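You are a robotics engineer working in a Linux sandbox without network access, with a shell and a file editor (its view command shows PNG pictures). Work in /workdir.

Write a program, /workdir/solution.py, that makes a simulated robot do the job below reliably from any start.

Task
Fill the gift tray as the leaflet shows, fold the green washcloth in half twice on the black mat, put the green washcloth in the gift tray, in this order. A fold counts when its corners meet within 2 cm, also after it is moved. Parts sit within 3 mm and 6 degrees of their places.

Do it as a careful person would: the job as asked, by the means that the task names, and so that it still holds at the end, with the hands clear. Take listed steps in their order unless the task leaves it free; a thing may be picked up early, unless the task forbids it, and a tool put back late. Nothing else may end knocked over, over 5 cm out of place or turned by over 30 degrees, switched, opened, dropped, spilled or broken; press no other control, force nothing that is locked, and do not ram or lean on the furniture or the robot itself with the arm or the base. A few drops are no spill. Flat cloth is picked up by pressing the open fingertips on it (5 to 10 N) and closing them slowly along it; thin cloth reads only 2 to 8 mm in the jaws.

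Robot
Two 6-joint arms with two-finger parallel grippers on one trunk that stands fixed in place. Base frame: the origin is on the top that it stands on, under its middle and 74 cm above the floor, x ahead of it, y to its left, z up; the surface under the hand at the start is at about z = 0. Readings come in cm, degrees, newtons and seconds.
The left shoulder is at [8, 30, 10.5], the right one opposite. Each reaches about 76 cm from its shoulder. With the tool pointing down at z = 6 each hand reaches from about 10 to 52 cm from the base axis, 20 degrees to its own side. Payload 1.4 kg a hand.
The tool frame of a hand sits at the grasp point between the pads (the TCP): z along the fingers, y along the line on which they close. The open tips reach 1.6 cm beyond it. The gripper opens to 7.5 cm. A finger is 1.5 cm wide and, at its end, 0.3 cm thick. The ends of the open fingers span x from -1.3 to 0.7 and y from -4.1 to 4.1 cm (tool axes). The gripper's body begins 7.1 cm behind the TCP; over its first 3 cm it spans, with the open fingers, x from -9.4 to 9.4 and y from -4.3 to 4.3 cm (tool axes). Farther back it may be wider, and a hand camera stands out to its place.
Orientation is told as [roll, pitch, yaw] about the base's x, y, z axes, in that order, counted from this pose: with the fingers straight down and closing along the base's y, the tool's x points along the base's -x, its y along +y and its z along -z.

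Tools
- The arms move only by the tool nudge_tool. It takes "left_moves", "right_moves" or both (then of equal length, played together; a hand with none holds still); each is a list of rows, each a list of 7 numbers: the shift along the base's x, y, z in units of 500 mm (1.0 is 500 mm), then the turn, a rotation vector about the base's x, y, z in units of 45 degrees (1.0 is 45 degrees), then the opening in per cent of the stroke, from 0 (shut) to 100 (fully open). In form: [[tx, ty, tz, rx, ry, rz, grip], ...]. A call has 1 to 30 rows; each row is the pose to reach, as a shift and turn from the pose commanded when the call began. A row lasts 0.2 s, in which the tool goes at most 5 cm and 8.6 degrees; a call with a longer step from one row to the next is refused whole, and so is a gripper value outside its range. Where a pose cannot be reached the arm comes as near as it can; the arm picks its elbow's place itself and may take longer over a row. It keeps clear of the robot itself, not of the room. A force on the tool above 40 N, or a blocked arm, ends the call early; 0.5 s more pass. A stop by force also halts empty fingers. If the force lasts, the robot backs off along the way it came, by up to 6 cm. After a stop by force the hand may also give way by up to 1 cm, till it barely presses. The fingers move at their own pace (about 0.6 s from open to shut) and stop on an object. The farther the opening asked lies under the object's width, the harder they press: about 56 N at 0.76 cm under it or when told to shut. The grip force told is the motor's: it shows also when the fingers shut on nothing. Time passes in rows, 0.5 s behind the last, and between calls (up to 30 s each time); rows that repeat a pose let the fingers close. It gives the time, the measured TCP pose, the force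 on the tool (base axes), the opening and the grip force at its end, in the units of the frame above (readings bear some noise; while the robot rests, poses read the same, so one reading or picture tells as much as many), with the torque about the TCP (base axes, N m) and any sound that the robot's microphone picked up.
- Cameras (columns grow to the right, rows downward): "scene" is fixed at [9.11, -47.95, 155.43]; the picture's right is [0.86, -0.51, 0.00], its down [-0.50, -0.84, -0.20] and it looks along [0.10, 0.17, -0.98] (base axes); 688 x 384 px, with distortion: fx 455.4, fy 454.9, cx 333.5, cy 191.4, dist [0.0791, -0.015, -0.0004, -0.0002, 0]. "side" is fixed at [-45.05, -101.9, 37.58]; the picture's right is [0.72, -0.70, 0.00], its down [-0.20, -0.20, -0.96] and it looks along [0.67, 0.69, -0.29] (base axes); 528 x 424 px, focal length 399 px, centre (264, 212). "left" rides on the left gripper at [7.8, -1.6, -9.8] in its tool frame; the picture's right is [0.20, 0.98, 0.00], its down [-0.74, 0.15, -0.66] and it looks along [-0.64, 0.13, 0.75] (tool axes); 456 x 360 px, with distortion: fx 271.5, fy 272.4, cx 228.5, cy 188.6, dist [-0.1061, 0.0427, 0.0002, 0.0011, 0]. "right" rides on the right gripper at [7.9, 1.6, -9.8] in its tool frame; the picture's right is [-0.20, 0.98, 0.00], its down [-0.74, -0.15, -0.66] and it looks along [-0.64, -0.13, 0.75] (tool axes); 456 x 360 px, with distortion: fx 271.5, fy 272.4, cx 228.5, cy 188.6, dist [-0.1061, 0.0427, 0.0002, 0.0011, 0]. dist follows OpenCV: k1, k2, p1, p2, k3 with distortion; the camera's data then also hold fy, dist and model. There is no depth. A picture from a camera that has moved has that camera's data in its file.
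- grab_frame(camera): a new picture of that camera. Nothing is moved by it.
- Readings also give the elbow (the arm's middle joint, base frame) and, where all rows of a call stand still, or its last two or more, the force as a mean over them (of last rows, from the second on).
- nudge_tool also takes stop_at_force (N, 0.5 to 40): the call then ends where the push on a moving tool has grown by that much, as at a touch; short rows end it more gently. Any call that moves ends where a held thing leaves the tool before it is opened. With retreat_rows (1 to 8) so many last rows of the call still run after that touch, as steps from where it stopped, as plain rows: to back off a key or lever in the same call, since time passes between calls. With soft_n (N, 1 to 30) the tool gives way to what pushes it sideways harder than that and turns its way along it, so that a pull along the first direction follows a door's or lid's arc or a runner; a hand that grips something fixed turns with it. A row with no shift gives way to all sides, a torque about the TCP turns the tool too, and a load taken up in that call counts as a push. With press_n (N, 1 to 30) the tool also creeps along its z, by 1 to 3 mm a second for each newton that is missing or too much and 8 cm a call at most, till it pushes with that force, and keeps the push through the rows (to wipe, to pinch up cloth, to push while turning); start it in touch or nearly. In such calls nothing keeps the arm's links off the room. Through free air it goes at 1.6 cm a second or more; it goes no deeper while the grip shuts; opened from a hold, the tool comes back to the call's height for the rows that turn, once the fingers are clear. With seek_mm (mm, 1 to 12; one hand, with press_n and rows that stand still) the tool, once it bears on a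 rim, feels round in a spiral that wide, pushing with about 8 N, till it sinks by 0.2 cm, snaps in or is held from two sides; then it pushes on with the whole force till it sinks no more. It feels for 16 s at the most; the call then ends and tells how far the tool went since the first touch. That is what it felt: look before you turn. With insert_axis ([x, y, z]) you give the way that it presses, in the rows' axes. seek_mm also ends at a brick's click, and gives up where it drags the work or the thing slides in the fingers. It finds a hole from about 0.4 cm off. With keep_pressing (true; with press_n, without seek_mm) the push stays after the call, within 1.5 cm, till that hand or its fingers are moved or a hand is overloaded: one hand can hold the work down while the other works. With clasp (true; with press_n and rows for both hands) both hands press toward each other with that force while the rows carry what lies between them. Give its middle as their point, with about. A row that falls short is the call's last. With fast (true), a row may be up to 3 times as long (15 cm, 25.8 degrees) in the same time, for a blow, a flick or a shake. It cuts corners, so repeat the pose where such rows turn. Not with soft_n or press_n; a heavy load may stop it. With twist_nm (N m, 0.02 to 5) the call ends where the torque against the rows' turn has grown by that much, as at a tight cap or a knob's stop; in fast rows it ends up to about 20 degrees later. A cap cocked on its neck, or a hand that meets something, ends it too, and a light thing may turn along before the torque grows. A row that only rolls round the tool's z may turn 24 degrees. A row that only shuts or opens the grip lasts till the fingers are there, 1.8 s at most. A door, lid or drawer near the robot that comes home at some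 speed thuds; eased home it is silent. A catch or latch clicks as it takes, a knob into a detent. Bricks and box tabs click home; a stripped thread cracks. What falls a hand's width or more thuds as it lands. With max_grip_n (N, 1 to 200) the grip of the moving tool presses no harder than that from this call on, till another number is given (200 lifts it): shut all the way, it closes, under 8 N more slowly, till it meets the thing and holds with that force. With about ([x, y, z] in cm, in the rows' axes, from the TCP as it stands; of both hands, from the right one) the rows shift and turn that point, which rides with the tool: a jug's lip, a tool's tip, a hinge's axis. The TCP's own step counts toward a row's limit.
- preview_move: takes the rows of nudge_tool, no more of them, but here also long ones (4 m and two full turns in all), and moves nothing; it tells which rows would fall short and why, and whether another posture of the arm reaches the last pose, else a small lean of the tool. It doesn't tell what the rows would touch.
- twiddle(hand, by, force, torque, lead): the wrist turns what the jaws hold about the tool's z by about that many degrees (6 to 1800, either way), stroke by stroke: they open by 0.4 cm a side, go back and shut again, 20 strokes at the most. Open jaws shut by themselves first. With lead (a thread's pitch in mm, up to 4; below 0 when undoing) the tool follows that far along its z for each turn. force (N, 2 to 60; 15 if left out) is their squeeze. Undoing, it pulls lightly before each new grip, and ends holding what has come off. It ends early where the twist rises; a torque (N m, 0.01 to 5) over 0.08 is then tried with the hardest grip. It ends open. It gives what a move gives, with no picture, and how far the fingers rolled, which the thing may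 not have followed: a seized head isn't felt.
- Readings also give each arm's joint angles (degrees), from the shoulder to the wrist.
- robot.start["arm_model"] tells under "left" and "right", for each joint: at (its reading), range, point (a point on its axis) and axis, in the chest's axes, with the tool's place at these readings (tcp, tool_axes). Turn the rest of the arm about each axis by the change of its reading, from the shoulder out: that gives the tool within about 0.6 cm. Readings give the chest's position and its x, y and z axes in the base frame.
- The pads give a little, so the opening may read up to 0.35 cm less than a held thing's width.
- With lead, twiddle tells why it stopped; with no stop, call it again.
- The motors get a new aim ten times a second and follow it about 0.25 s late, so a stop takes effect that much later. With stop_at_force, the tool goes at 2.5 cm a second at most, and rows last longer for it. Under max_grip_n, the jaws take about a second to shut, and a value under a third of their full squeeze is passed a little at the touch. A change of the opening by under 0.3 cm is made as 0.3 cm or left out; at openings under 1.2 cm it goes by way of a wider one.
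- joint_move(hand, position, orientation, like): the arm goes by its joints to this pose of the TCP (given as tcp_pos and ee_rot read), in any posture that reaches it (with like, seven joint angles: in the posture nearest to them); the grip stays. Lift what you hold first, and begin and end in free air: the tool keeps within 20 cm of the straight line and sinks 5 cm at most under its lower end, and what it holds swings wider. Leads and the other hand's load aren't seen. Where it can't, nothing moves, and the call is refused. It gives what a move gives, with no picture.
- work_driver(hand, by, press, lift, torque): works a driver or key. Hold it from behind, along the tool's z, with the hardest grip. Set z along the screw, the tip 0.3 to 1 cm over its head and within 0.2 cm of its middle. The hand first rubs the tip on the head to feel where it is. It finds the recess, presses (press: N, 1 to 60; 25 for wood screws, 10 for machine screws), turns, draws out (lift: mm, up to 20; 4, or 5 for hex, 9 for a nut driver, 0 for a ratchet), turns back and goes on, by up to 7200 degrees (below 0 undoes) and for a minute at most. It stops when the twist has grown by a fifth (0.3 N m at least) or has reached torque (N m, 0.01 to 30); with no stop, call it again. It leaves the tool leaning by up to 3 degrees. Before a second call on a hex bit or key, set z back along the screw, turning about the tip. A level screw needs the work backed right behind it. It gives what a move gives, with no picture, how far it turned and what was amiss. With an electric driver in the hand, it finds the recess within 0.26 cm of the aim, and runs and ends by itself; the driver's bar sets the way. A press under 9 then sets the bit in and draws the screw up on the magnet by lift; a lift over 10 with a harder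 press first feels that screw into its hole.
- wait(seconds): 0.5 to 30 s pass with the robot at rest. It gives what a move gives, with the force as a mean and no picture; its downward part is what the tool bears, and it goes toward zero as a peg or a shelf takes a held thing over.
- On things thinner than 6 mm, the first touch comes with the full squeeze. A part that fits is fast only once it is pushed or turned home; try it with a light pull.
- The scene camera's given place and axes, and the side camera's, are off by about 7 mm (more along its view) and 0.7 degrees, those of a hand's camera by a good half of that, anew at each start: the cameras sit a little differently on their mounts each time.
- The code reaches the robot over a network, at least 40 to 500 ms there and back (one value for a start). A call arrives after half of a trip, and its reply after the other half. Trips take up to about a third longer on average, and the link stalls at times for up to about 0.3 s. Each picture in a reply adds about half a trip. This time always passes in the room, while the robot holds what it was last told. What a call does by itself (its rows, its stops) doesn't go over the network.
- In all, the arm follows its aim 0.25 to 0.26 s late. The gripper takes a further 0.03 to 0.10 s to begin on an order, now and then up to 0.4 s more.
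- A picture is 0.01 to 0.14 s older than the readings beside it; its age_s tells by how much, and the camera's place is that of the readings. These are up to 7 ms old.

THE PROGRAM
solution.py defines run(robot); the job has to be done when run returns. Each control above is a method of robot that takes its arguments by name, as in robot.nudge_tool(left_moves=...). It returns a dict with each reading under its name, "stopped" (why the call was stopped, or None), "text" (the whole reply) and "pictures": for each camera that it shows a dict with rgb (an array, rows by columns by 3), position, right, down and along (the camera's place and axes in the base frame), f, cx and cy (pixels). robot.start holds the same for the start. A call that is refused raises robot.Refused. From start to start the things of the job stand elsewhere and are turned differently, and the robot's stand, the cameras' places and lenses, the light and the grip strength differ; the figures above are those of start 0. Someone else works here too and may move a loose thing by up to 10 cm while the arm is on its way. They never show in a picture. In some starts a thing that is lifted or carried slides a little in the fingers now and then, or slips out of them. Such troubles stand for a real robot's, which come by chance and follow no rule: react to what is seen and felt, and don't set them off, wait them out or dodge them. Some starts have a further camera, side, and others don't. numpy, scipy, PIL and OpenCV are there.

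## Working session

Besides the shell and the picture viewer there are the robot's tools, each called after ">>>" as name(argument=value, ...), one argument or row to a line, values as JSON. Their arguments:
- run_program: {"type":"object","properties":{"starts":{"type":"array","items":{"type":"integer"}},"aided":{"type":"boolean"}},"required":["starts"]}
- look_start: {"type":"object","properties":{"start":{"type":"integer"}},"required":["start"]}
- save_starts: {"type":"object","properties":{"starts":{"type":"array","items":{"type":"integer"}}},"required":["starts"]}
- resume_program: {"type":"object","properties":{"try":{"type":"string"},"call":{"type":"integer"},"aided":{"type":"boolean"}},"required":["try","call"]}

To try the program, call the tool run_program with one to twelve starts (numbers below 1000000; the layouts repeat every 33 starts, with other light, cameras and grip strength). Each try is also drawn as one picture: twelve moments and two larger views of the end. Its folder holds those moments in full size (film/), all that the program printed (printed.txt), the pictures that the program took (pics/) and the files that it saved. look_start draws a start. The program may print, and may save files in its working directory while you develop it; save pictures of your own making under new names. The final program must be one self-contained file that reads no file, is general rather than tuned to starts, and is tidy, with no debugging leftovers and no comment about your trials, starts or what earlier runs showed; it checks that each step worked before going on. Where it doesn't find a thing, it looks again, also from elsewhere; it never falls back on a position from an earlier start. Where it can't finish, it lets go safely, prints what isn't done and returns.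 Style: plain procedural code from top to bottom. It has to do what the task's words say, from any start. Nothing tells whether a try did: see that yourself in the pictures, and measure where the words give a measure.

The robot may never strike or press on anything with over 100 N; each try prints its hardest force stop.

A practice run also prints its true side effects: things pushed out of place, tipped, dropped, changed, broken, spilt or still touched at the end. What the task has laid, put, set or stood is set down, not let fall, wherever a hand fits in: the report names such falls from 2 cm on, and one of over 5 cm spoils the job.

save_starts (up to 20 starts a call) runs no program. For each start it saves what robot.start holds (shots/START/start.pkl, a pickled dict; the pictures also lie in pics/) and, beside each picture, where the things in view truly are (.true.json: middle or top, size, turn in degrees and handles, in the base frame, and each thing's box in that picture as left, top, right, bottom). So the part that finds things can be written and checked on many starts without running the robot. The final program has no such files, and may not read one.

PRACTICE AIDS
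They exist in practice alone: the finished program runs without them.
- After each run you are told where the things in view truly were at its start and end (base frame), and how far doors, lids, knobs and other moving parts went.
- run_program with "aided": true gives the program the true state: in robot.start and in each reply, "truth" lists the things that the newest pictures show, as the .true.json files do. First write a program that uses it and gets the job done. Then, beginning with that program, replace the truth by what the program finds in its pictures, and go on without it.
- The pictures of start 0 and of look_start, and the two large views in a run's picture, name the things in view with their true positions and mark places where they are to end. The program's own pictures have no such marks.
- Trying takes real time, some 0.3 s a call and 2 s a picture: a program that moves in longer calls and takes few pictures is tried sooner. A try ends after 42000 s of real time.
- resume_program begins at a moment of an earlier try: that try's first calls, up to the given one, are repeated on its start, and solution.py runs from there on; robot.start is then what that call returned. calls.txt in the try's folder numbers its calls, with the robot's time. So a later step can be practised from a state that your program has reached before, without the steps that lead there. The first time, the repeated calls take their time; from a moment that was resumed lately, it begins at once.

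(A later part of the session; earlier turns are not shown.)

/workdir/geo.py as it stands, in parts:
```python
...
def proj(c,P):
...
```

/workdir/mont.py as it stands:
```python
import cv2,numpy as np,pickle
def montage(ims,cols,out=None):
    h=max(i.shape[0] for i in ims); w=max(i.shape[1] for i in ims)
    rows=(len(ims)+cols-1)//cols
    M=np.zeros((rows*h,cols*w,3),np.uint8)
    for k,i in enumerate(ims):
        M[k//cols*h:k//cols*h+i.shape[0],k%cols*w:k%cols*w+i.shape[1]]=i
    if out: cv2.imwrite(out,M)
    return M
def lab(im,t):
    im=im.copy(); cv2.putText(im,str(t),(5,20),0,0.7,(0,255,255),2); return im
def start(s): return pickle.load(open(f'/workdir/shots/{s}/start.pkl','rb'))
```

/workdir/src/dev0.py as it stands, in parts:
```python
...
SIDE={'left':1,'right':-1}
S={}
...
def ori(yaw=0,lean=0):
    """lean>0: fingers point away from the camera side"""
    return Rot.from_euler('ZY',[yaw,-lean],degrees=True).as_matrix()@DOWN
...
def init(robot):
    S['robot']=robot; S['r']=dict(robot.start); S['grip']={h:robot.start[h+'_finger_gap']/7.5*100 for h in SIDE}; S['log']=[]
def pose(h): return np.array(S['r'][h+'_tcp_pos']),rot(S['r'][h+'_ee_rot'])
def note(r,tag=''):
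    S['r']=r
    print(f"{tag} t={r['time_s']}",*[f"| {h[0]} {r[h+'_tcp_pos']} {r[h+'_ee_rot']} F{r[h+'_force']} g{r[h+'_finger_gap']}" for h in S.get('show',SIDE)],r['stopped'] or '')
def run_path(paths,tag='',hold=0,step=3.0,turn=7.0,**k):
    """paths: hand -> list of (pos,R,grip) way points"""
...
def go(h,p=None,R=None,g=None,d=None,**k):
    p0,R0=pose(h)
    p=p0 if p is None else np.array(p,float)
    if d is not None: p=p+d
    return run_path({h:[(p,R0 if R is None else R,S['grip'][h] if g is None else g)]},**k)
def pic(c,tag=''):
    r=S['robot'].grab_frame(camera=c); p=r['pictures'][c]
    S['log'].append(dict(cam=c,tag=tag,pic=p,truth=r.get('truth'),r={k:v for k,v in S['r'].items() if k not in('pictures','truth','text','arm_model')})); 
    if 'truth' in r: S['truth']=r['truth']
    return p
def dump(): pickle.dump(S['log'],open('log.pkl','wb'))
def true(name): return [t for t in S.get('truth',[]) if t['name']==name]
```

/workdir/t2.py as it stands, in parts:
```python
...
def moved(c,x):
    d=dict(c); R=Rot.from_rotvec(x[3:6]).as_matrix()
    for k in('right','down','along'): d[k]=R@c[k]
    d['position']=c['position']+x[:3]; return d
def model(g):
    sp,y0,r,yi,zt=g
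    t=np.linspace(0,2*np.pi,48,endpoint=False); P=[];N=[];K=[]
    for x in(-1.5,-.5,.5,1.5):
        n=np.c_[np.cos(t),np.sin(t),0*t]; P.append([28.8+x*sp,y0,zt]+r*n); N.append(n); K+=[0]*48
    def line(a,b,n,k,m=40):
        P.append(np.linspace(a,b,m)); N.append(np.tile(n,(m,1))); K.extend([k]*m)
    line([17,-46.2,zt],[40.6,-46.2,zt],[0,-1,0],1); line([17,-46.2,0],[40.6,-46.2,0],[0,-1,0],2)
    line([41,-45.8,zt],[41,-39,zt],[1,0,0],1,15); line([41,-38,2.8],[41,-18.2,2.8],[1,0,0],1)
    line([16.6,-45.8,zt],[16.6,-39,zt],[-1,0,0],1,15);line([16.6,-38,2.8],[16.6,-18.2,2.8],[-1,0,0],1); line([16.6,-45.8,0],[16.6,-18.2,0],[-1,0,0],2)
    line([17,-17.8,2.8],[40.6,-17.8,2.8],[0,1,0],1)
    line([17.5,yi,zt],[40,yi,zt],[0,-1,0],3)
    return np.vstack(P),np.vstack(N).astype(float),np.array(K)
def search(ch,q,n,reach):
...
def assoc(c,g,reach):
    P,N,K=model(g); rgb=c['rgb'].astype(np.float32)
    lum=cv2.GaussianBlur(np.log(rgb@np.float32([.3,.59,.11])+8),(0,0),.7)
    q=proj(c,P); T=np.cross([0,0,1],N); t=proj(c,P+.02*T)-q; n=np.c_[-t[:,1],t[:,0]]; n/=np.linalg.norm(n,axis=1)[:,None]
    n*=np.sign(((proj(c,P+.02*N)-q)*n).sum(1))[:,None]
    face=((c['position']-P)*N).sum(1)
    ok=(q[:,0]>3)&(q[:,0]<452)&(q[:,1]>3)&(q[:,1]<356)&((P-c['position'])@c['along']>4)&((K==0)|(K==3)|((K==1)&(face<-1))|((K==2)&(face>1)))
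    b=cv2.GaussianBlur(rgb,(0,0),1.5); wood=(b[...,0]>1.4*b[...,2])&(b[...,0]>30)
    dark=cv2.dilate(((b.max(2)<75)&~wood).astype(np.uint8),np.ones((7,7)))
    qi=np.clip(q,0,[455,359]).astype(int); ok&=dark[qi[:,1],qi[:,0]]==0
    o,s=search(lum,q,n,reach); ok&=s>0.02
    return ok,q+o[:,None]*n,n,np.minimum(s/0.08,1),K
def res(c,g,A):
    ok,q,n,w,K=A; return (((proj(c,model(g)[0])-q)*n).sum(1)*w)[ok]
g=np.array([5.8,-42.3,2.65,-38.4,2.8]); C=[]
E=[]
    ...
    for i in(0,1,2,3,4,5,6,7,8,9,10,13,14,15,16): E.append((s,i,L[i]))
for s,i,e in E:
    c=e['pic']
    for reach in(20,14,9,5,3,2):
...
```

View /workdir/v/a.png

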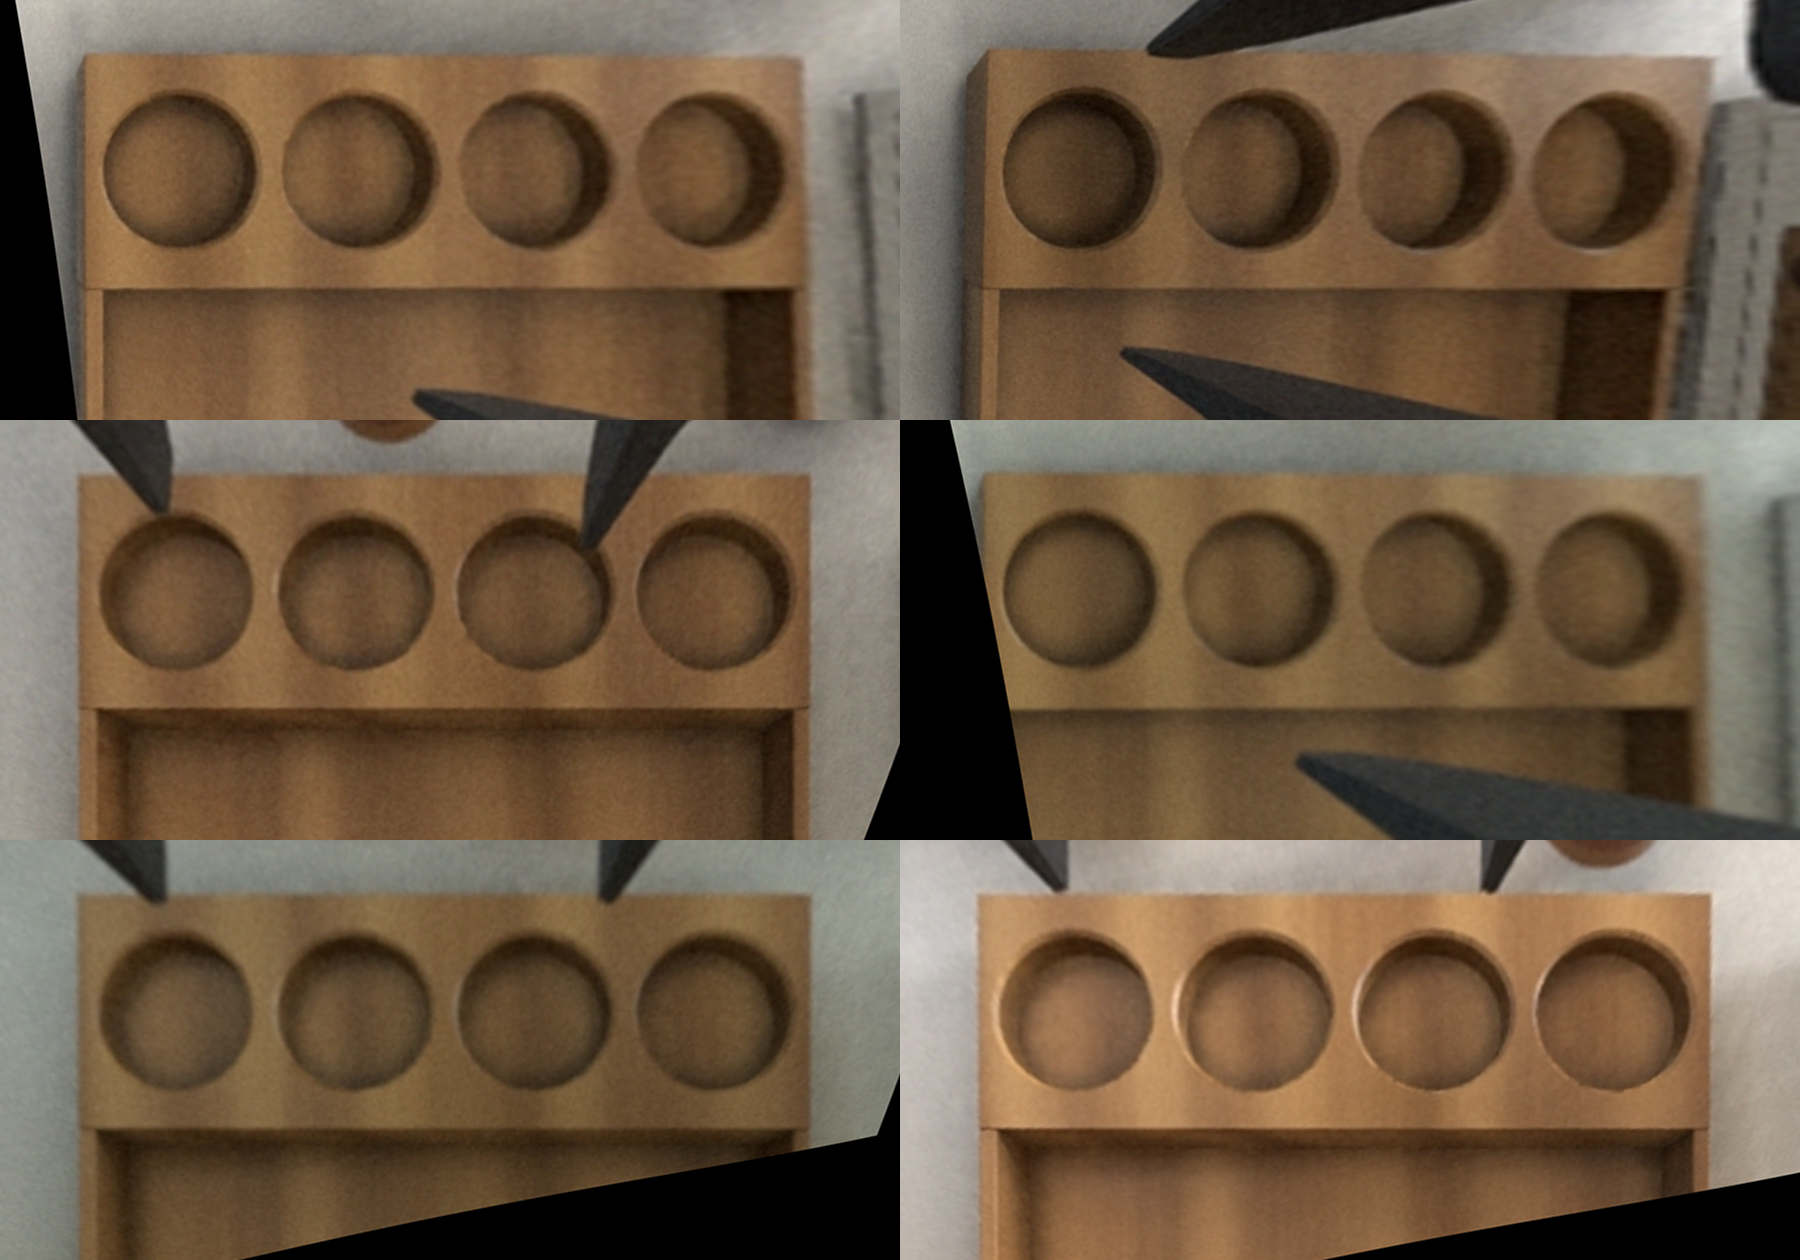

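```bash
cd /workdir; python3 -c "
from mont import *; from geo import *
C=pickle.load(open('cal.pkl','rb'))
ims=[]
t=np.linspace(0,2*np.pi,30)
cur=[np.c_[28.8+x+2.56*np.cos(t),-42.25+2.56*np.sin(t),2.8+0*t] for x in(-9,-3,3,9)]
line=lambda a,b:np.linspace(a,b,30)
cur+=[line([16.6,-46.2,2.8],[41,-46.2,2.8]),line([16.6,-46.2,2.8],[16.6,-17.8,2.8]),line([16.6,-46.2,0],[16.6,-17.8,0]),line([41,-46.2,2.8],[41,-17.8,2.8]),line([16.6,-38.4,2.8],[41,-38.4,2.8])]
for k in (35,34):
    c=C[k][3]; im=cv2.resize(c['rgb'][...,::-1],None,fx=4,fy=4,interpolation=cv2.INTER_CUBIC)
    for P in cur:
        for a in proj(c,P)*4+1.5:
            if abs(a).max()<3000: cv2.circle(im,(int(a[0]*16),int(a[1]*16)),20,(0,255,0),-1,cv2.LINE_AA,4)
    ims.append(im[:1250,500:1400])
montage(ims,2,'v/a.png')
"
```

```text
(no output)
```

View /workdir/v/a.png

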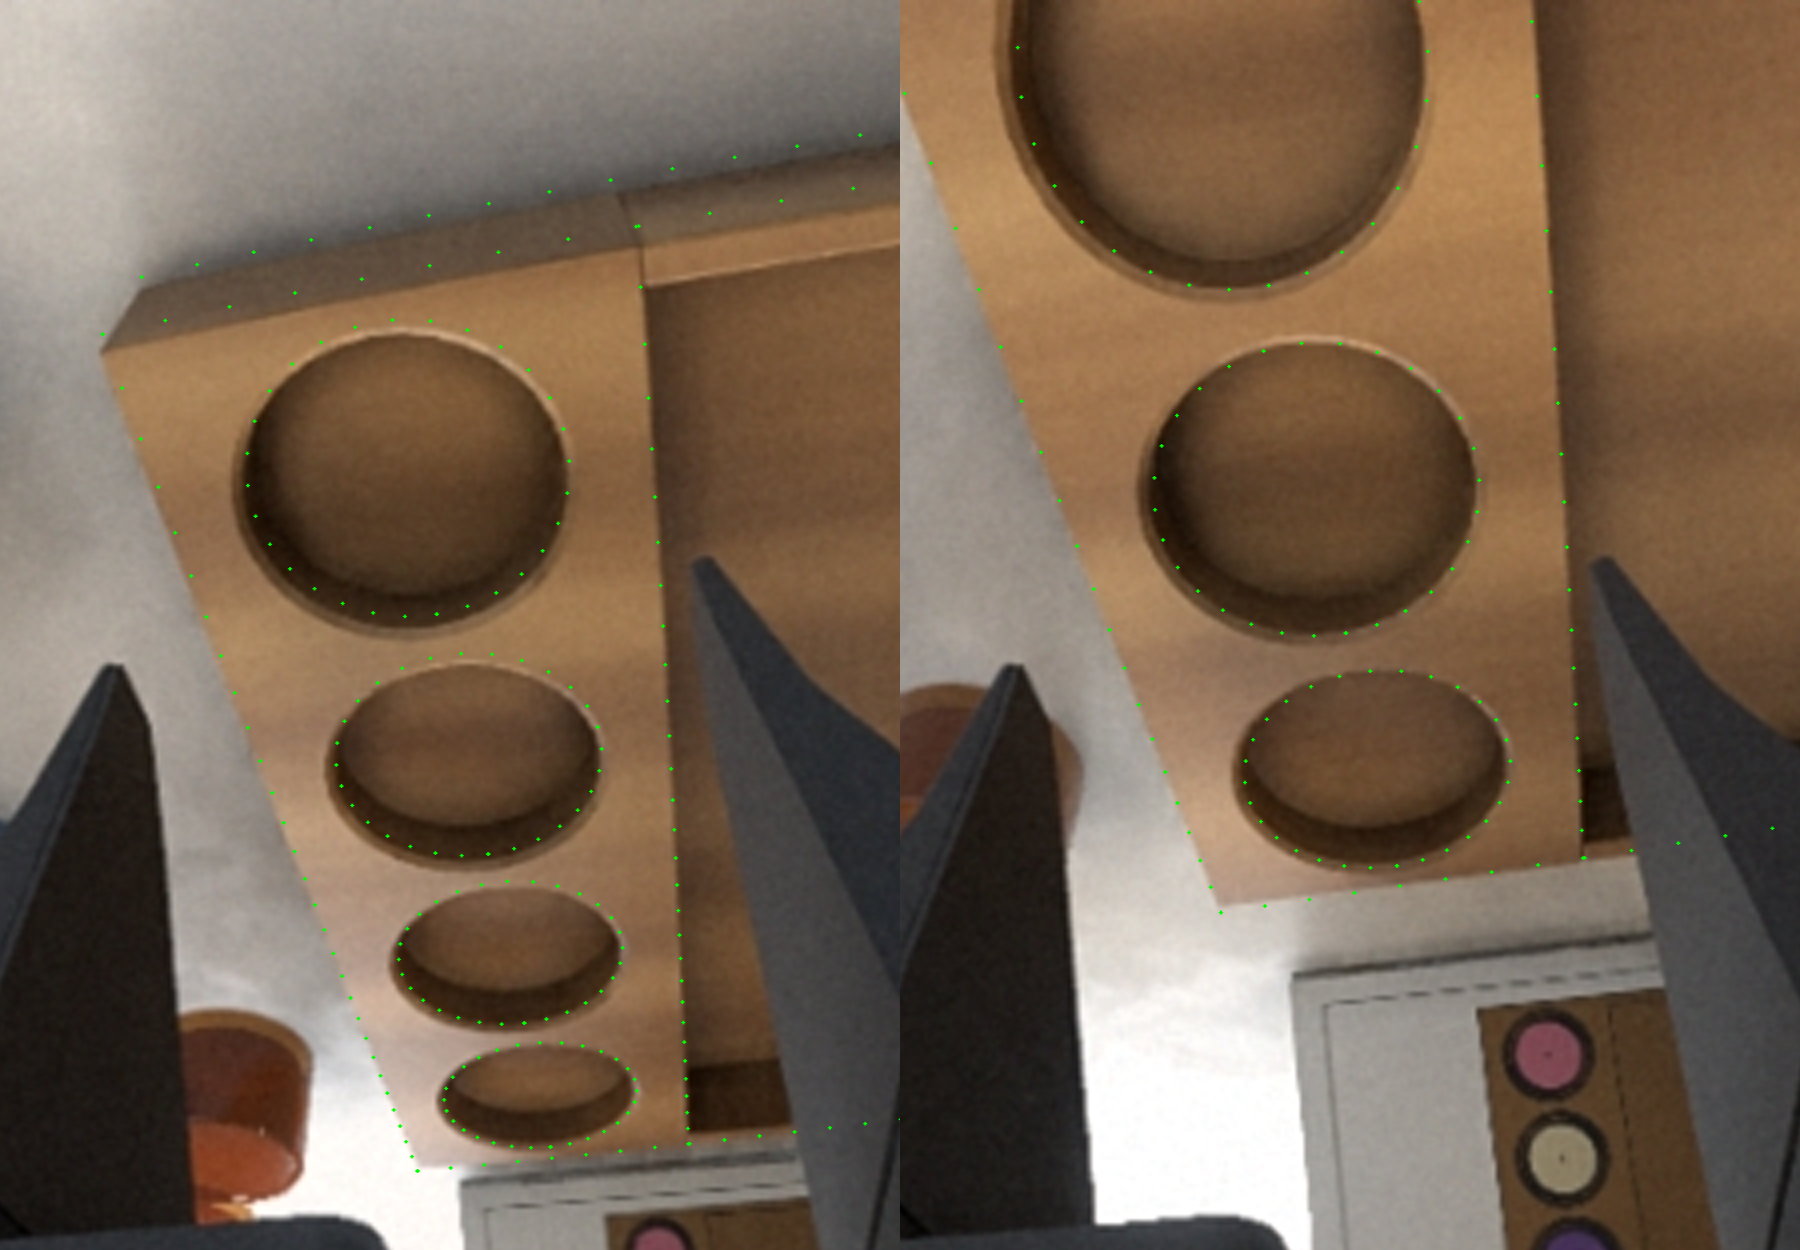

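```bash
cd /workdir; python3 - <<'E'
s=open('t2.py').read()
s=s.replace("sp,y0,r,yi,zt=g","sp,y0,r,yi,zr,x0=g; zt=2.8").replace("[28.8+x*sp,y0,zt]","[x0+x*sp,y0,zr]")
s=s.replace("np.log(rgb@np.float32([.3,.59,.11])+8)","rgb@np.float32([.3,.59,.11])/100")
s=s.replace("    o,s=search(lum,q,n,reach)","    ok&=~((K==0)&(face>0.9*c['position'][2]-2.5))\n    o,s=search(lum,q,n,reach)")
s=s.replace("g=np.array([5.8,-42.3,2.65,-38.4,2.8])","g=np.array([6,-42.3,2.6,-38.4,2.65,28.8])")
a=s.index("for s,i,e in E:\n    c=e"); b=s.index("out=[]")
s=s[:a]+'''
def jac(f,n):
    r=f(np.zeros(n)); return r,np.stack([(f(np.eye(n)[i]*1e-5)-r)/1e-5 for i in range(n)],1)
for s,i,e in E:
    c=e['pic']
    for reach in(20,14,9,5,3,2,2):
        A=assoc(c,g,reach)
        for it in range(4):
            r,J=jac(lambda x:res(moved(c,x),g,A),6); w=1/(1+(r/(reach/3))**2)
            x=-np.linalg.solve(J.T@(J*w[:,None])+np.diag([1,1,1,400,400,400])*reach,J.T@(w*r)); c=moved(c,x)
    C.append(c)
for it in range(8):
    As=[assoc(c,g,2) for c in C]
    good=[k for k in range(len(C)) if np.median(abs(res(C[k],g,As[k])))<0.5]
    H=np.zeros((6+6*len(good),)*2); bb=np.zeros(len(H))
    for j,k in enumerate(good):
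        r,J=jac(lambda x:res(moved(C[k],x[6:]),g+x[:6],As[k]),12); w=1/(1+(r/.5)**2); ix=np.r_[0:6,6+6*j:12+6*j]
        H[np.ix_(ix,ix)]+=J.T@(J*w[:,None]); bb[ix]+=J.T@(w*r)
    x=-np.linalg.solve(H+1e-3*np.eye(len(H)),bb); g=g+x[:6]
    for j,k in enumerate(good): C[k]=moved(C[k],x[6+6*j:12+6*j])
print(np.round(g,3).tolist(),len(good))
'''+s[b:]
s=s.replace("g[4]]","2.8]")
open('t2.py','w').write(s)
E
time python3 t2.py
```

```text
[6.03, -42.321, 2.59, -38.396, 2.647, 28.852] 45
0 0 [ 22.2  -42.19  14.02] [0.0, 0.0, 0.0] dp [-0.28  0.36 -0.1 ] drot [3.22 1.7  3.78] 0.23 311
0 1 [ 15.83 -41.93  14.17] [-0.2, -9.8, 0.2] dp [-0.18  0.75 -0.39] drot [3.09 1.24 3.9 ] 0.18 278
0 2 [ 21.96 -37.88  19.67] [0.5, -15.3, -0.3] dp [-0.47  0.05 -0.24] drot [2.46 2.17 3.73] 0.18 311
0 3 [ 25.98 -41.99   8.3 ] [-0.1, -0.2, 0.0] dp [-0.28  0.52 -0.05] drot [2.11 2.15 3.75] 0.20 258
0 4 [ 32.03 -41.96   7.95] [-0.1, 0.1, 0.2] dp [-0.24  0.36 -0.02] drot [1.9  2.43 3.74] 0.16 201
0 5 [ 19.96 -42.01   7.79] [0.1, 0.5, 0.2] dp [-0.09  0.61 -0.42] drot [4.26 1.05 3.85] 0.38 257
0 6 [ 20.01 -42.12  13.89] [0.2, -0.1, 29.3] dp [-0.06  0.24 -0.26] drot [2.98 1.49 3.61] 0.19 246
0 7 [ 27.97 -39.96  14.18] [-0.1, -0.1, 60.2] dp [ 0.32 -0.16  0.15] drot [2.28 3.49 4.27] 0.27 307
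0 8 [ 28.22 -39.98  14.06] [-0.1, -0.3, -39.2] dp [-0.51  0.44  0.19] drot [4.11 2.02 4.04] 0.29 299
0 9 [ 27.99 -40.05  13.94] [-0.3, 0.1, -90.1] dp [-0.29  1.49 -0.05] drot [2.5  1.95 3.94] 0.17 311
0 10 [ 23.99 -28.06  14.  ] [0.4, -0.1, -1.1] dp [-0.42 -0.19  0.58] drot [1.36 2.85 3.48] 0.25 265
0 13 [ 26.05 -41.77  14.09] [0.4, 7.6, 0.3] dp [-0.18  0.18  0.08] drot [3.71 1.59 3.78] 0.24 288
0 14 [ 22.06 -42.09  14.18] [0.0, 0.7, 0.1] dp [-0.26  0.41 -0.06] drot [3.2  1.82 3.96] 0.19 306
0 15 [ 21.82 -49.79  13.91] [0.0, -0.2, 0.0] dp [-0.04  0.8  -0.25] drot [2.92 1.35 3.97] 0.20 227
0 16 [ 22.23 -42.16  14.17] [-0.2, -0.7, 0.1] dp [-0.29  0.35 -0.12] drot [3.15 1.7  3.77] 0.23 309
1 0 [ 22.05 -42.3   13.87] [0.1, 0.2, 0.0] dp [ 0.67 -0.89 -0.43] drot [-0.76 -1.15  0.38] 0.24 279
1 1 [ 15.97 -41.92  14.13] [-0.3, -9.9, 0.0] dp [ 0.49 -0.93 -0.25] drot [-0.85 -0.78  0.51] 0.22 266
1 2 [ 21.84 -37.92  19.91] [0.5, -15.4, 0.1] dp [ 0.59 -1.14  0.12] drot [-0.33 -1.05  0.18] 0.23 287
1 3 [ 26.04 -42.05   8.16] [-0.2, -0.1, 0.1] dp [ 0.79 -0.67 -0.36] drot [-1.41 -1.11  0.5 ] 0.25 239
1 4 [ 31.95 -42.04   7.9 ] [0.0, 0.0, -0.4] dp [ 0.86 -0.65 -0.38] drot [-1.38 -0.97  0.54] 0.24 189
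1 5 [ 20.35 -41.93   7.94] [0.0, 0.3, 0.0] dp [ 0.76 -0.68 -0.4 ] drot [-1.22 -0.99  0.71] 0.28 248
1 6 [ 19.7  -41.95  13.87] [0.1, 0.3, 29.6] dp [ 0.75 -0.35 -0.31] drot [-0.7  -1.25  0.5 ] 0.24 268
1 7 [ 27.78 -39.99  14.06] [0.2, -0.2, 59.9] dp [0.86 0.13 0.15] drot [-0.46 -0.24  1.01] 0.29 288
1 8 [ 28.3  -39.94  14.03] [-0.2, 0.0, -38.9] dp [ 0.33 -1.08 -0.41] drot [-1.65 -0.92  0.69] 0.17 257
1 9 [ 28.1  -40.08  14.01] [-0.3, -0.1, -90.3] dp [-0.63 -1.1  -0.43] drot [-1.7  -0.61  0.71] 0.17 308
1 10 [ 23.98 -27.94  14.03] [0.2, -0.1, -0.6] dp [ 0.89 -0.39  0.17] drot [-0.23 -1.69  0.28] 0.29 231
1 13 [ 26.11 -41.71  13.85] [0.2, 7.8, 0.4] dp [ 0.9  -0.57 -0.59] drot [-1.7  -1.94  1.01] 0.18 258
1 14 [ 22.04 -42.13  14.02] [-0.5, 0.6, 0.2] dp [ 0.7  -0.64 -0.37] drot [-1.56 -1.13  0.72] 0.19 278
1 15 [ 21.95 -49.81  14.09] [0.3, -0.2, -0.1] dp [ 0.64 -0.75 -0.63] drot [-1.14 -0.93  0.59] 0.19 165
1 16 [ 22.1  -42.29  13.98] [0.2, -0.4, -0.1] dp [ 0.65 -0.78 -0.34] drot [-1.5  -1.06  0.47] 0.20 278
2 0 [ 22.13 -42.18  14.15] [0.0, 0.0, 0.2] dp [-0.49 -0.25  0.41] drot [-0.09 -1.    1.01] 0.22 294
2 1 [ 16.05 -42.04  14.07] [-0.4, -9.9, -0.3] dp [-0.81 -0.41  0.18] drot [ 0.24 -0.84  0.82] 0.17 280
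2 2 [ 21.76 -37.83  19.85] [0.5, -15.3, 0.3] dp [-0.76 -0.65  0.61] drot [ 0.32 -1.03  0.47] 0.21 303
2 3 [ 26.07 -42.01   8.11] [0.3, 0.1, -0.1] dp [-0.42 -0.06  0.28] drot [-0.84 -1.49  0.61] 0.31 246
2 4 [ 32.04 -42.08   7.84] [0.0, -0.4, -0.1] dp [-0.32 -0.05  0.32] drot [-0.83 -1.75  0.53] 0.32 200
2 5 [ 20.2  -41.98   8.02] [-0.2, 0.4, -0.2] dp [-0.4  -0.23  0.09] drot [ 1.01 -1.62  0.83] 0.33 266
2 6 [ 19.71 -42.02  13.96] [0.0, 0.1, 29.7] dp [-0.57 -0.56  0.35] drot [ 0.33 -1.11  0.57] 0.18 302
2 7 [ 27.74 -39.93  14.03] [0.2, 0.1, 60.1] dp [-0.28 -0.62  0.71] drot [-0.06 -0.21  0.99] 0.21 285
2 8 [ 28.33 -40.04  14.08] [-0.3, -0.2, -39.3] dp [-0.26  0.1   0.37] drot [-1.35 -1.36  0.93] 0.15 269
2 9 [ 28.08 -39.98  13.94] [0.0, 0.2, -89.9] dp [-0.1  -0.01  0.31] drot [-2.19 -1.29  0.73] 0.13 309
2 10 [ 23.97 -27.89  14.01] [0.2, -0.1, -0.9] dp [-0.33  0.01  1.01] drot [ 0.31 -2.04  0.45] 0.29 248
2 13 [ 26.05 -41.74  14.01] [0.1, 7.9, 0.3] dp [-0.28 -0.17  0.42] drot [-0.93 -1.54  0.79] 0.16 277
2 14 [ 22.14 -42.09  13.99] [-0.4, 0.3, 0.1] dp [-0.51 -0.14  0.39] drot [-0.72 -1.06  0.93] 0.23 299
2 15 [ 21.79 -49.76  14.01] [0.0, 0.0, 0.0] dp [-0.6  -0.14  0.24] drot [-0.53 -0.87  0.78] 0.25 213
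2 16 [ 22.31 -42.42  14.  ] [0.0, -0.6, -0.1] dp [-0.47 -0.21  0.42] drot [-0.91 -1.09  0.83] 0.15 287
real	0m20.603s
user	0m19.571s
sys	0m1.224s
```

```bash
cd /workdir
cat > src/exp.py <<'E'
import builtins
_f=open('out.txt','w')
def print(*a,**k): builtins.print(*a,**k,file=_f,flush=True)
def cloth(tag):
    pic('scene',tag); pic('side',tag); t=true('green washcloth')[0]; print('CLOTH',tag,t['own_corners'],t['top_z'],t.get('lies_open')); return np.array(t['own_corners'])
def pinch(hs,g0,f=7):
    rows={h+'_moves':[[0,0,0,0,0,0,g0]]*8+[[0,0,0,0,0,0,g0*(1-(i+1)/10)] for i in range(10)]+[[0,0,0,0,0,0,0]]*2 for h in hs}
    t=time.time(); r=S['robot'].nudge_tool(**rows,press_n=f); note(r,f'pinch {time.time()-t:.1f}'); print(r['text'].split('chest axes')[1])
    for h in hs: S['grip'][h]=0
def run(robot):
    init(robot); v=int(os.getcwd().split('start')[-1]); v={0:0,1:1,2:2,4:3,5:4,6:5}[v]
    go('right',d=[0,0,2.5]); h='left'
    if v<4:
        yaw,ins,g,l0,l1=[(0,2.5,55,0,0),(0,1.0,65,0,0),(-90,1.2,55,0,0),(-90,1.2,55,0,-35)][v]
        R=ori(yaw,l0); p=np.array([29.2,15.7-ins,3.0])
        go(h,p+[0,0,5],R,g); go(h,p,R); pinch([h],g); pic(h,'pinched'); cloth('pinched')
        yc=1.6; rad=p[1]-yc
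        arc=[(np.array([29.2+.6*a/180,yc+rad*np.cos(np.radians(a)),2.2+.85*rad*np.sin(np.radians(a))+1.0*a/180]),ori(yaw,l0+(l1-l0)*a/180),0) for a in range(15,181,15)]
        run_path({h:arc[:3]},step=2); cloth('45')
        run_path({h:arc[3:6]},step=2); cloth('90')
        run_path({h:arc[6:]},step=2); cloth('180'); pic(h,'180')
        go(h,g=50,hold=2); go(h,d=[0,0,8]); pic(h,'end'); go(h,(25,25,12),ori(-45)); cloth('end')
    else:
        far=v==4; H=['left','right']; g=55
        R={'left':ori(0),'right':ori(0)}
        P={'left':np.array([42.2 if far else 16.2,13,3]),'right':np.array([42.8 if far else 16.8,-9.8,3])}
        go('right',(25,-25,14),ori(0))
        run_path({h:[(P[h]+[0,0,8],R[h],g),(P[h],R[h],g)] for h in H}); pinch(H,g); cloth('pinched'); pic('left')
        sg=1 if far else -1
        arc={h:[(np.array([P[h][0]-sg*13+sg*13*np.cos(np.radians(a)),P[h][1],2.2+11*np.sin(np.radians(a))+1.0*a/180]),ori(0,sg*20*a/180),0) for a in range(15,181,15)] for h in H}
        run_path({h:arc[h][:3] for h in H},step=2); cloth('45')
        run_path({h:arc[h][3:6] for h in H},step=2); cloth('90')
        run_path({h:arc[h][6:] for h in H},step=2); cloth('180'); pic('left','180')
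        run_path({h:[pose(h)+(50,)] for h in H},hold=2); run_path({h:[(pose(h)[0]+[0,0,8],pose(h)[1],50)] for h in H}); pic('left','end')
        run_path({h:[(np.array([25,28*SIDE[h],13]),ori(0),50)] for h in H}); cloth('end')
    dump()
E
cat src/dev0.py src/exp.py > solution.py
```

```text
(no output)
```

>>> run_program(
  starts=[0,1,2,4,5,6],
  aided=true,
)

```text
start 0: the program ran to its end; ended at 24 s after 23 calls; force stops 0; side effects: none; picture: runs/005_start0/film.png
truly, at the start (base frame, cm): votive glass middle [7.7, -47.7, 1.8], turned 134.0 degrees; pink votive candle middle [33.8, -69.8, 3.4], turned -14.0 degrees; votive glass middle [26.7, -51.7, 1.8], turned -12.0 degrees; cream votive candle middle [0.6, -60.6, 3.4], turned -79.0 degrees; votive glass middle [47.1, -71.1, 1.8], turned 94.0 degrees; purple votive candle middle [42.2, -52.3, 3.4], turned -54.0 degrees; votive glass middle [55.6, -55.0, 1.8], turned 164.0 degrees; blue votive candle middle [17.2, -70.5, 3.4], turned 107.0 degrees; green washcloth middle [29.9, 1.4, 0.6], its own corners [[14.9, 15.6, 0.6], [15.6, -12.5, 0.6], [44.0, -12.3, 0.6], [43.3, 15.8, 0.6]], 100% lying open; black mat top [29.8, 1.5, 0.3], turned -90.0 degrees; gift tray top [28.8, -28.4, 0.6], turned -90.0 degrees; probe thermometer middle [9.4, -80.0, 0.9], turned 0.0 degrees; jar lid middle [12.2, -88.8, 8.4], turned -150.0 degrees; candle jar middle [12.2, -88.8, 4.5], turned -150.0 degrees; gift tray middle [28.8, -32.0, 1.4], turned -90.0 degrees; copper tray middle [9.5, -89.5, 0.7], turned -88.0 degrees
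truly, at the end (base frame, cm): votive glass middle [7.7, -47.7, 1.8], turned 134.0 degrees; pink votive candle middle [33.8, -69.8, 3.4], turned -14.0 degrees; votive glass middle [26.7, -51.7, 1.8], turned -12.0 degrees; cream votive candle middle [0.6, -60.6, 3.4], turned -79.0 degrees; votive glass middle [47.1, -71.1, 1.8], turned 94.0 degrees; purple votive candle middle [42.2, -52.3, 3.4], turned -54.0 degrees; votive glass middle [55.6, -55.0, 1.8], turned 164.0 degrees; blue votive candle middle [17.2, -70.5, 3.4], turned 107.0 degrees; green washcloth middle [30.1, -5.0, 1.2], its own corners [[25.6, -0.2, 2.3], [15.9, -12.3, 0.6], [43.6, -11.9, 0.6], [31.6, -0.4, 2.4]], 48% lying open; black mat top [29.8, 1.5, 0.3], turned -90.0 degrees; gift tray top [28.8, -28.4, 0.6], turned -90.0 degrees; probe thermometer middle [9.4, -80.0, 0.9], turned 0.0 degrees; jar lid middle [12.2, -88.8, 8.4], turned -150.0 degrees; candle jar middle [12.2, -88.8, 4.5], turned -150.0 degrees; gift tray middle [28.8, -32.0, 1.4], turned -90.0 degrees; copper tray middle [9.5, -89.5, 0.7], turned -88.0 degrees

start 1: the program ran to its end; ended at 25 s after 23 calls; force stops 0; side effects: none; picture: runs/005_start1/film.png
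truly, at the start (base frame, cm): votive glass middle [18.6, -61.1, 1.8], turned -178.0 degrees; pink votive candle middle [31.1, -53.9, 3.4], turned 78.0 degrees; votive glass middle [23.5, -53.9, 1.8], turned -2.0 degrees; cream votive candle middle [37.6, -67.9, 3.4], turned 59.0 degrees; votive glass middle [4.7, -63.2, 1.8], turned 134.0 degrees; purple votive candle middle [21.5, -70.1, 3.4], turned 135.0 degrees; votive glass middle [49.9, -67.6, 1.8], turned 126.0 degrees; blue votive candle middle [44.4, -54.1, 3.4], turned 150.0 degrees; green washcloth middle [29.9, 1.4, 0.6], its own corners [[14.9, 15.6, 0.6], [15.6, -12.5, 0.6], [44.0, -12.3, 0.6], [43.3, 15.8, 0.6]], 100% lying open; black mat top [29.8, 1.5, 0.3], turned -90.0 degrees; gift tray top [28.8, -28.4, 0.6], turned -90.0 degrees; probe thermometer middle [9.4, -80.0, 0.9], turned 0.0 degrees; jar lid middle [12.2, -88.8, 8.4], turned -150.0 degrees; candle jar middle [12.2, -88.8, 4.5], turned -150.0 degrees; copper tray middle [9.5, -89.5, 0.7], turned -88.0 degrees; plastic beaker middle [4.9, -90.0, 3.5], turned -58.0 degrees
truly, at the end (base frame, cm): votive glass middle [18.6, -61.1, 1.8], turned -178.0 degrees; pink votive candle middle [31.1, -53.9, 3.4], turned 78.0 degrees; votive glass middle [23.5, -53.9, 1.8], turned -2.0 degrees; cream votive candle middle [37.6, -67.9, 3.4], turned 59.0 degrees; votive glass middle [4.7, -63.2, 1.8], turned 134.0 degrees; purple votive candle middle [21.5, -70.1, 3.4], turned 135.0 degrees; votive glass middle [49.9, -67.6, 1.8], turned 126.0 degrees; blue votive candle middle [44.4, -54.1, 3.4], turned 150.0 degrees; green washcloth middle [30.1, -1.0, 1.2], its own corners [[29.0, 5.7, 0.6], [16.6, -10.8, 0.6], [43.1, -10.4, 0.6], [31.7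, 6.3, 1.8]], 58% lying open; black mat top [29.8, 1.5, 0.3], turned -90.0 degrees; gift tray top [28.8, -28.4, 0.6], turned -90.0 degrees; probe thermometer middle [9.4, -80.0, 0.9], turned 0.0 degrees; jar lid middle [12.2, -88.8, 8.4], turned -150.0 degrees; candle jar middle [12.2, -88.8, 4.5], turned -150.0 degrees; copper tray middle [9.5, -89.5, 0.7], turned -88.0 degrees; plastic beaker middle [4.9, -90.0, 3.5], turned -58.0 degrees

start 2: the program ran to its end; ended at 20 s after 23 calls; force stops 0; side effects: none; picture: runs/005_start2/film.png
truly, at the start (base frame, cm): votive glass middle [9.1, -58.2, 1.8], turned 98.0 degrees; pink votive candle middle [1.6, -66.6, 3.4], turned 9.0 degrees; votive glass middle [25.5, -62.6, 1.8], turned -44.0 degrees; cream votive candle middle [17.4, -52.9, 3.4], turned 138.0 degrees; votive glass middle [48.6, -56.4, 1.8], turned -52.0 degrees; purple votive candle middle [42.6, -66.8, 3.4], turned -61.0 degrees; votive glass middle [38.4, -51.4, 1.8], turned 173.0 degrees; blue votive candle middle [29.7, -54.4, 3.4], turned 44.0 degrees; green washcloth middle [29.9, 1.4, 0.6], its own corners [[14.9, 15.6, 0.6], [15.6, -12.5, 0.6], [44.0, -12.3, 0.6], [43.3, 15.8, 0.6]], 100% lying open; black mat top [29.8, 1.5, 0.3], turned -90.0 degrees; gift tray top [28.8, -28.4, 0.6], turned -90.0 degrees; probe thermometer middle [9.4, -80.0, 0.9], turned 0.0 degrees; jar lid middle [12.2, -88.8, 8.4], turned -150.0 degrees; candle jar middle [12.2, -88.8, 4.5], turned -150.0 degrees; copper tray middle [9.5, -89.5, 0.7], turned -88.0 degrees; plastic beaker middle [4.9, -90.0, 3.5], turned -58.0 degrees
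truly, at the end (base frame, cm): votive glass middle [9.1, -58.2, 1.8], turned 98.0 degrees; pink votive candle middle [1.6, -66.6, 3.4], turned 9.0 degrees; votive glass middle [25.5, -62.6, 1.8], turned -44.0 degrees; cream votive candle middle [17.4, -52.9, 3.4], turned 138.0 degrees; votive glass middle [48.6, -56.4, 1.8], turned -52.0 degrees; purple votive candle middle [42.6, -66.8, 3.4], turned -61.0 degrees; votive glass middle [38.4, -51.4, 1.8], turned 173.0 degrees; blue votive candle middle [29.7, -54.4, 3.4], turned 44.0 degrees; green washcloth middle [30.2, -3.1, 1.2], its own corners [[30.4, 5.2, 0.6], [15.6, -12.2, 0.6], [44.0, -12.2, 0.6], [30.9, 5.1, 0.6]], 62% lying open; black mat top [29.8, 1.5, 0.3], turned -90.0 degrees; gift tray top [28.8, -28.4, 0.6], turned -90.0 degrees; probe thermometer middle [9.4, -80.0, 0.9], turned 0.0 degrees; jar lid middle [12.2, -88.8, 8.4], turned -150.0 degrees; candle jar middle [12.2, -88.8, 4.5], turned -150.0 degrees; copper tray middle [9.5, -89.5, 0.7], turned -88.0 degrees; plastic beaker middle [4.9, -90.0, 3.5], turned -58.0 degrees

start 4: the program ran to its end; ended at 30 s after 23 calls; force stops 0; side effects: none; picture: runs/005_start4/film.png
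truly, at the start (base frame, cm): votive glass middle [38.4, -58.1, 1.8], turned 178.0 degrees; pink votive candle middle [18.3, -58.5, 3.4], turned -116.0 degrees; votive glass middle [27.6, -54.5, 1.8], turned 91.0 degrees; cream votive candle middle [10.5, -67.3, 3.4], turned 68.0 degrees; votive glass middle [32.3, -68.3, 1.8], turned -134.0 degrees; purple votive candle middle [0.5, -45.8, 3.4], turned 48.0 degrees; votive glass middle [49.9, -64.0, 1.8], turned 133.0 degrees; blue votive candle middle [46.8, -55.6, 3.4], turned -12.0 degrees; green washcloth middle [29.9, 1.4, 0.6], its own corners [[14.9, 15.6, 0.6], [15.6, -12.5, 0.6], [44.0, -12.3, 0.6], [43.3, 15.8, 0.6]], 100% lying open; black mat top [29.8, 1.5, 0.3], turned -90.0 degrees; gift tray top [28.8, -28.4, 0.6], turned -90.0 degrees; probe thermometer middle [9.4, -80.0, 0.9], turned 0.0 degrees; jar lid middle [12.2, -88.8, 8.4], turned -150.0 degrees; candle jar middle [12.2, -88.8, 4.5], turned -150.0 degrees; gift tray middle [28.8, -32.0, 1.4], turned -90.0 degrees; copper tray middle [9.5, -89.5, 0.7], turned -88.0 degrees
truly, at the end (base frame, cm): votive glass middle [38.4, -58.1, 1.8], turned 178.0 degrees; pink votive candle middle [18.3, -58.5, 3.4], turned -116.0 degrees; votive glass middle [27.6, -54.5, 1.8], turned 91.0 degrees; cream votive candle middle [10.5, -67.3, 3.4], turned 68.0 degrees; votive glass middle [32.3, -68.3, 1.8], turned -134.0 degrees; purple votive candle middle [0.5, -45.8, 3.4], turned 48.0 degrees; votive glass middle [49.9, -64.0, 1.8], turned 133.0 degrees; blue votive candle middle [46.8, -55.6, 3.4], turned -12.0 degrees; green washcloth middle [30.1, -0.5, 1.1], its own corners [[25.1, 13.7, 0.6], [15.6, -12.0, 0.6], [44.0, -12.1, 0.6], [34.3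, 11.8, 0.6]], 78% lying open; black mat top [29.8, 1.5, 0.3], turned -90.0 degrees; gift tray top [28.8, -28.4, 0.6], turned -90.0 degrees; probe thermometer middle [9.4, -80.0, 0.9], turned 0.0 degrees; jar lid middle [12.2, -88.8, 8.4], turned -150.0 degrees; candle jar middle [12.2, -88.8, 4.5], turned -150.0 degrees; gift tray middle [28.8, -32.0, 1.4], turned -90.0 degrees; copper tray middle [9.5, -89.5, 0.7], turned -88.0 degrees

start 5: the program ran to its end; ended at 25 s after 23 calls; force stops 0; side effects: none; picture: runs/005_start5/film.png
truly, at the start (base frame, cm): votive glass middle [11.6, -52.6, 1.8], turned 13.0 degrees; pink votive candle middle [46.2, -62.8, 3.4], turned 101.0 degrees; votive glass middle [7.1, -68.6, 1.8], turned 125.0 degrees; cream votive candle middle [4.0, -57.5, 3.4], turned -178.0 degrees; votive glass middle [36.8, -61.2, 1.8], turned -93.0 degrees; purple votive candle middle [43.3, -51.9, 3.4], turned -59.0 degrees; votive glass middle [28.4, -51.6, 1.8], turned -54.0 degrees; blue votive candle middle [36.7, -68.7, 3.4], turned -7.0 degrees; green washcloth middle [29.9, 1.4, 0.6], its own corners [[14.9, 15.6, 0.6], [15.6, -12.5, 0.6], [44.0, -12.3, 0.6], [43.3, 15.8, 0.6]], 100% lying open; black mat top [29.8, 1.5, 0.3], turned -90.0 degrees; gift tray top [28.8, -28.4, 0.6], turned -90.0 degrees; probe thermometer middle [9.4, -80.0, 0.9], turned 0.0 degrees; jar lid middle [12.2, -88.8, 8.4], turned -150.0 degrees; candle jar middle [12.2, -88.8, 4.5], turned -150.0 degrees; copper tray middle [9.5, -89.5, 0.7], turned -88.0 degrees; plastic beaker middle [4.9, -90.0, 3.5], turned -58.0 degrees
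truly, at the end (base frame, cm): votive glass middle [11.6, -52.6, 1.8], turned 13.0 degrees; pink votive candle middle [46.2, -62.8, 3.4], turned 101.0 degrees; votive glass middle [7.1, -68.6, 1.8], turned 125.0 degrees; cream votive candle middle [4.0, -57.5, 3.4], turned -178.0 degrees; votive glass middle [36.8, -61.2, 1.8], turned -93.0 degrees; purple votive candle middle [43.3, -51.9, 3.4], turned -59.0 degrees; votive glass middle [28.4, -51.6, 1.8], turned -54.0 degrees; blue votive candle middle [36.7, -68.7, 3.4], turned -7.0 degrees; green washcloth middle [29.9, 1.4, 0.6], its own corners [[14.9, 15.6, 0.6], [15.6, -12.5, 0.6], [44.0, -12.3, 0.6], [43.3, 15.8, 0.6]], 100% lying open; black mat top [29.8, 1.5, 0.3], turned -90.0 degrees; gift tray top [28.8, -28.4, 0.6], turned -90.0 degrees; gift tray middle [28.8, -32.0, 1.4], turned -90.0 degrees; leaflet middle [56.7, -25.0, 13.3], turned -90.0 degrees

start 6: the program ran to its end; ended at 24 s after 23 calls; force stops 0; side effects: none; picture: runs/005_start6/film.png
truly, at the start (base frame, cm): votive glass middle [4.0, -52.3, 1.8], turned -139.0 degrees; pink votive candle middle [17.9, -57.4, 3.4], turned 171.0 degrees; votive glass middle [14.0, -69.7, 1.8], turned -167.0 degrees; cream votive candle middle [30.6, -65.8, 3.4], turned -22.0 degrees; votive glass middle [45.8, -52.8, 1.8], turned 134.0 degrees; purple votive candle middle [41.5, -61.1, 3.4], turned -179.0 degrees; votive glass middle [59.2, -58.8, 1.8], turned 82.0 degrees; blue votive candle middle [33.8, -53.7, 3.4], turned 147.0 degrees; green washcloth middle [29.9, 1.4, 0.6], its own corners [[14.9, 15.6, 0.6], [15.6, -12.5, 0.6], [44.0, -12.3, 0.6], [43.3, 15.8, 0.6]], 100% lying open; black mat top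 [29.8, 1.5, 0.3], turned -90.0 degrees; gift tray top [28.8, -28.4, 0.6], turned -90.0 degrees; probe thermometer middle [9.4, -80.0, 0.9], turned 0.0 degrees; jar lid middle [12.2, -88.8, 8.4], turned -150.0 degrees; candle jar middle [12.2, -88.8, 4.5], turned -150.0 degrees; copper tray middle [9.5, -89.5, 0.7], turned -88.0 degrees; plastic beaker middle [4.9, -90.0, 3.5], turned -58.0 degrees
truly, at the end (base frame, cm): votive glass middle [4.0, -52.3, 1.8], turned -139.0 degrees; pink votive candle middle [17.9, -57.4, 3.4], turned 171.0 degrees; votive glass middle [14.0, -69.7, 1.8], turned -167.0 degrees; cream votive candle middle [30.6, -65.8, 3.4], turned -22.0 degrees; votive glass middle [45.8, -52.8, 1.8], turned 134.0 degrees; purple votive candle middle [41.5, -61.1, 3.4], turned -179.0 degrees; votive glass middle [59.2, -58.8, 1.8], turned 82.0 degrees; blue votive candle middle [33.8, -53.7, 3.4], turned 147.0 degrees; green washcloth middle [29.9, 1.4, 0.6], its own corners [[14.9, 15.5, 0.6], [15.7, -12.4, 0.6], [44.0, -12.3, 0.6], [43.3, 15.8, 0.6]], 100% lying open; black mat top [29.8, 1.5, 0.3], turned -90.0 degrees; gift tray top [28.8, -28.4, 0.6], turned -90.0 degrees; gift tray middle [28.8, -32.0, 1.4], turned -90.0 degrees; leaflet middle [56.4, -25.6, 13.3], turned -91.0 degrees
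```

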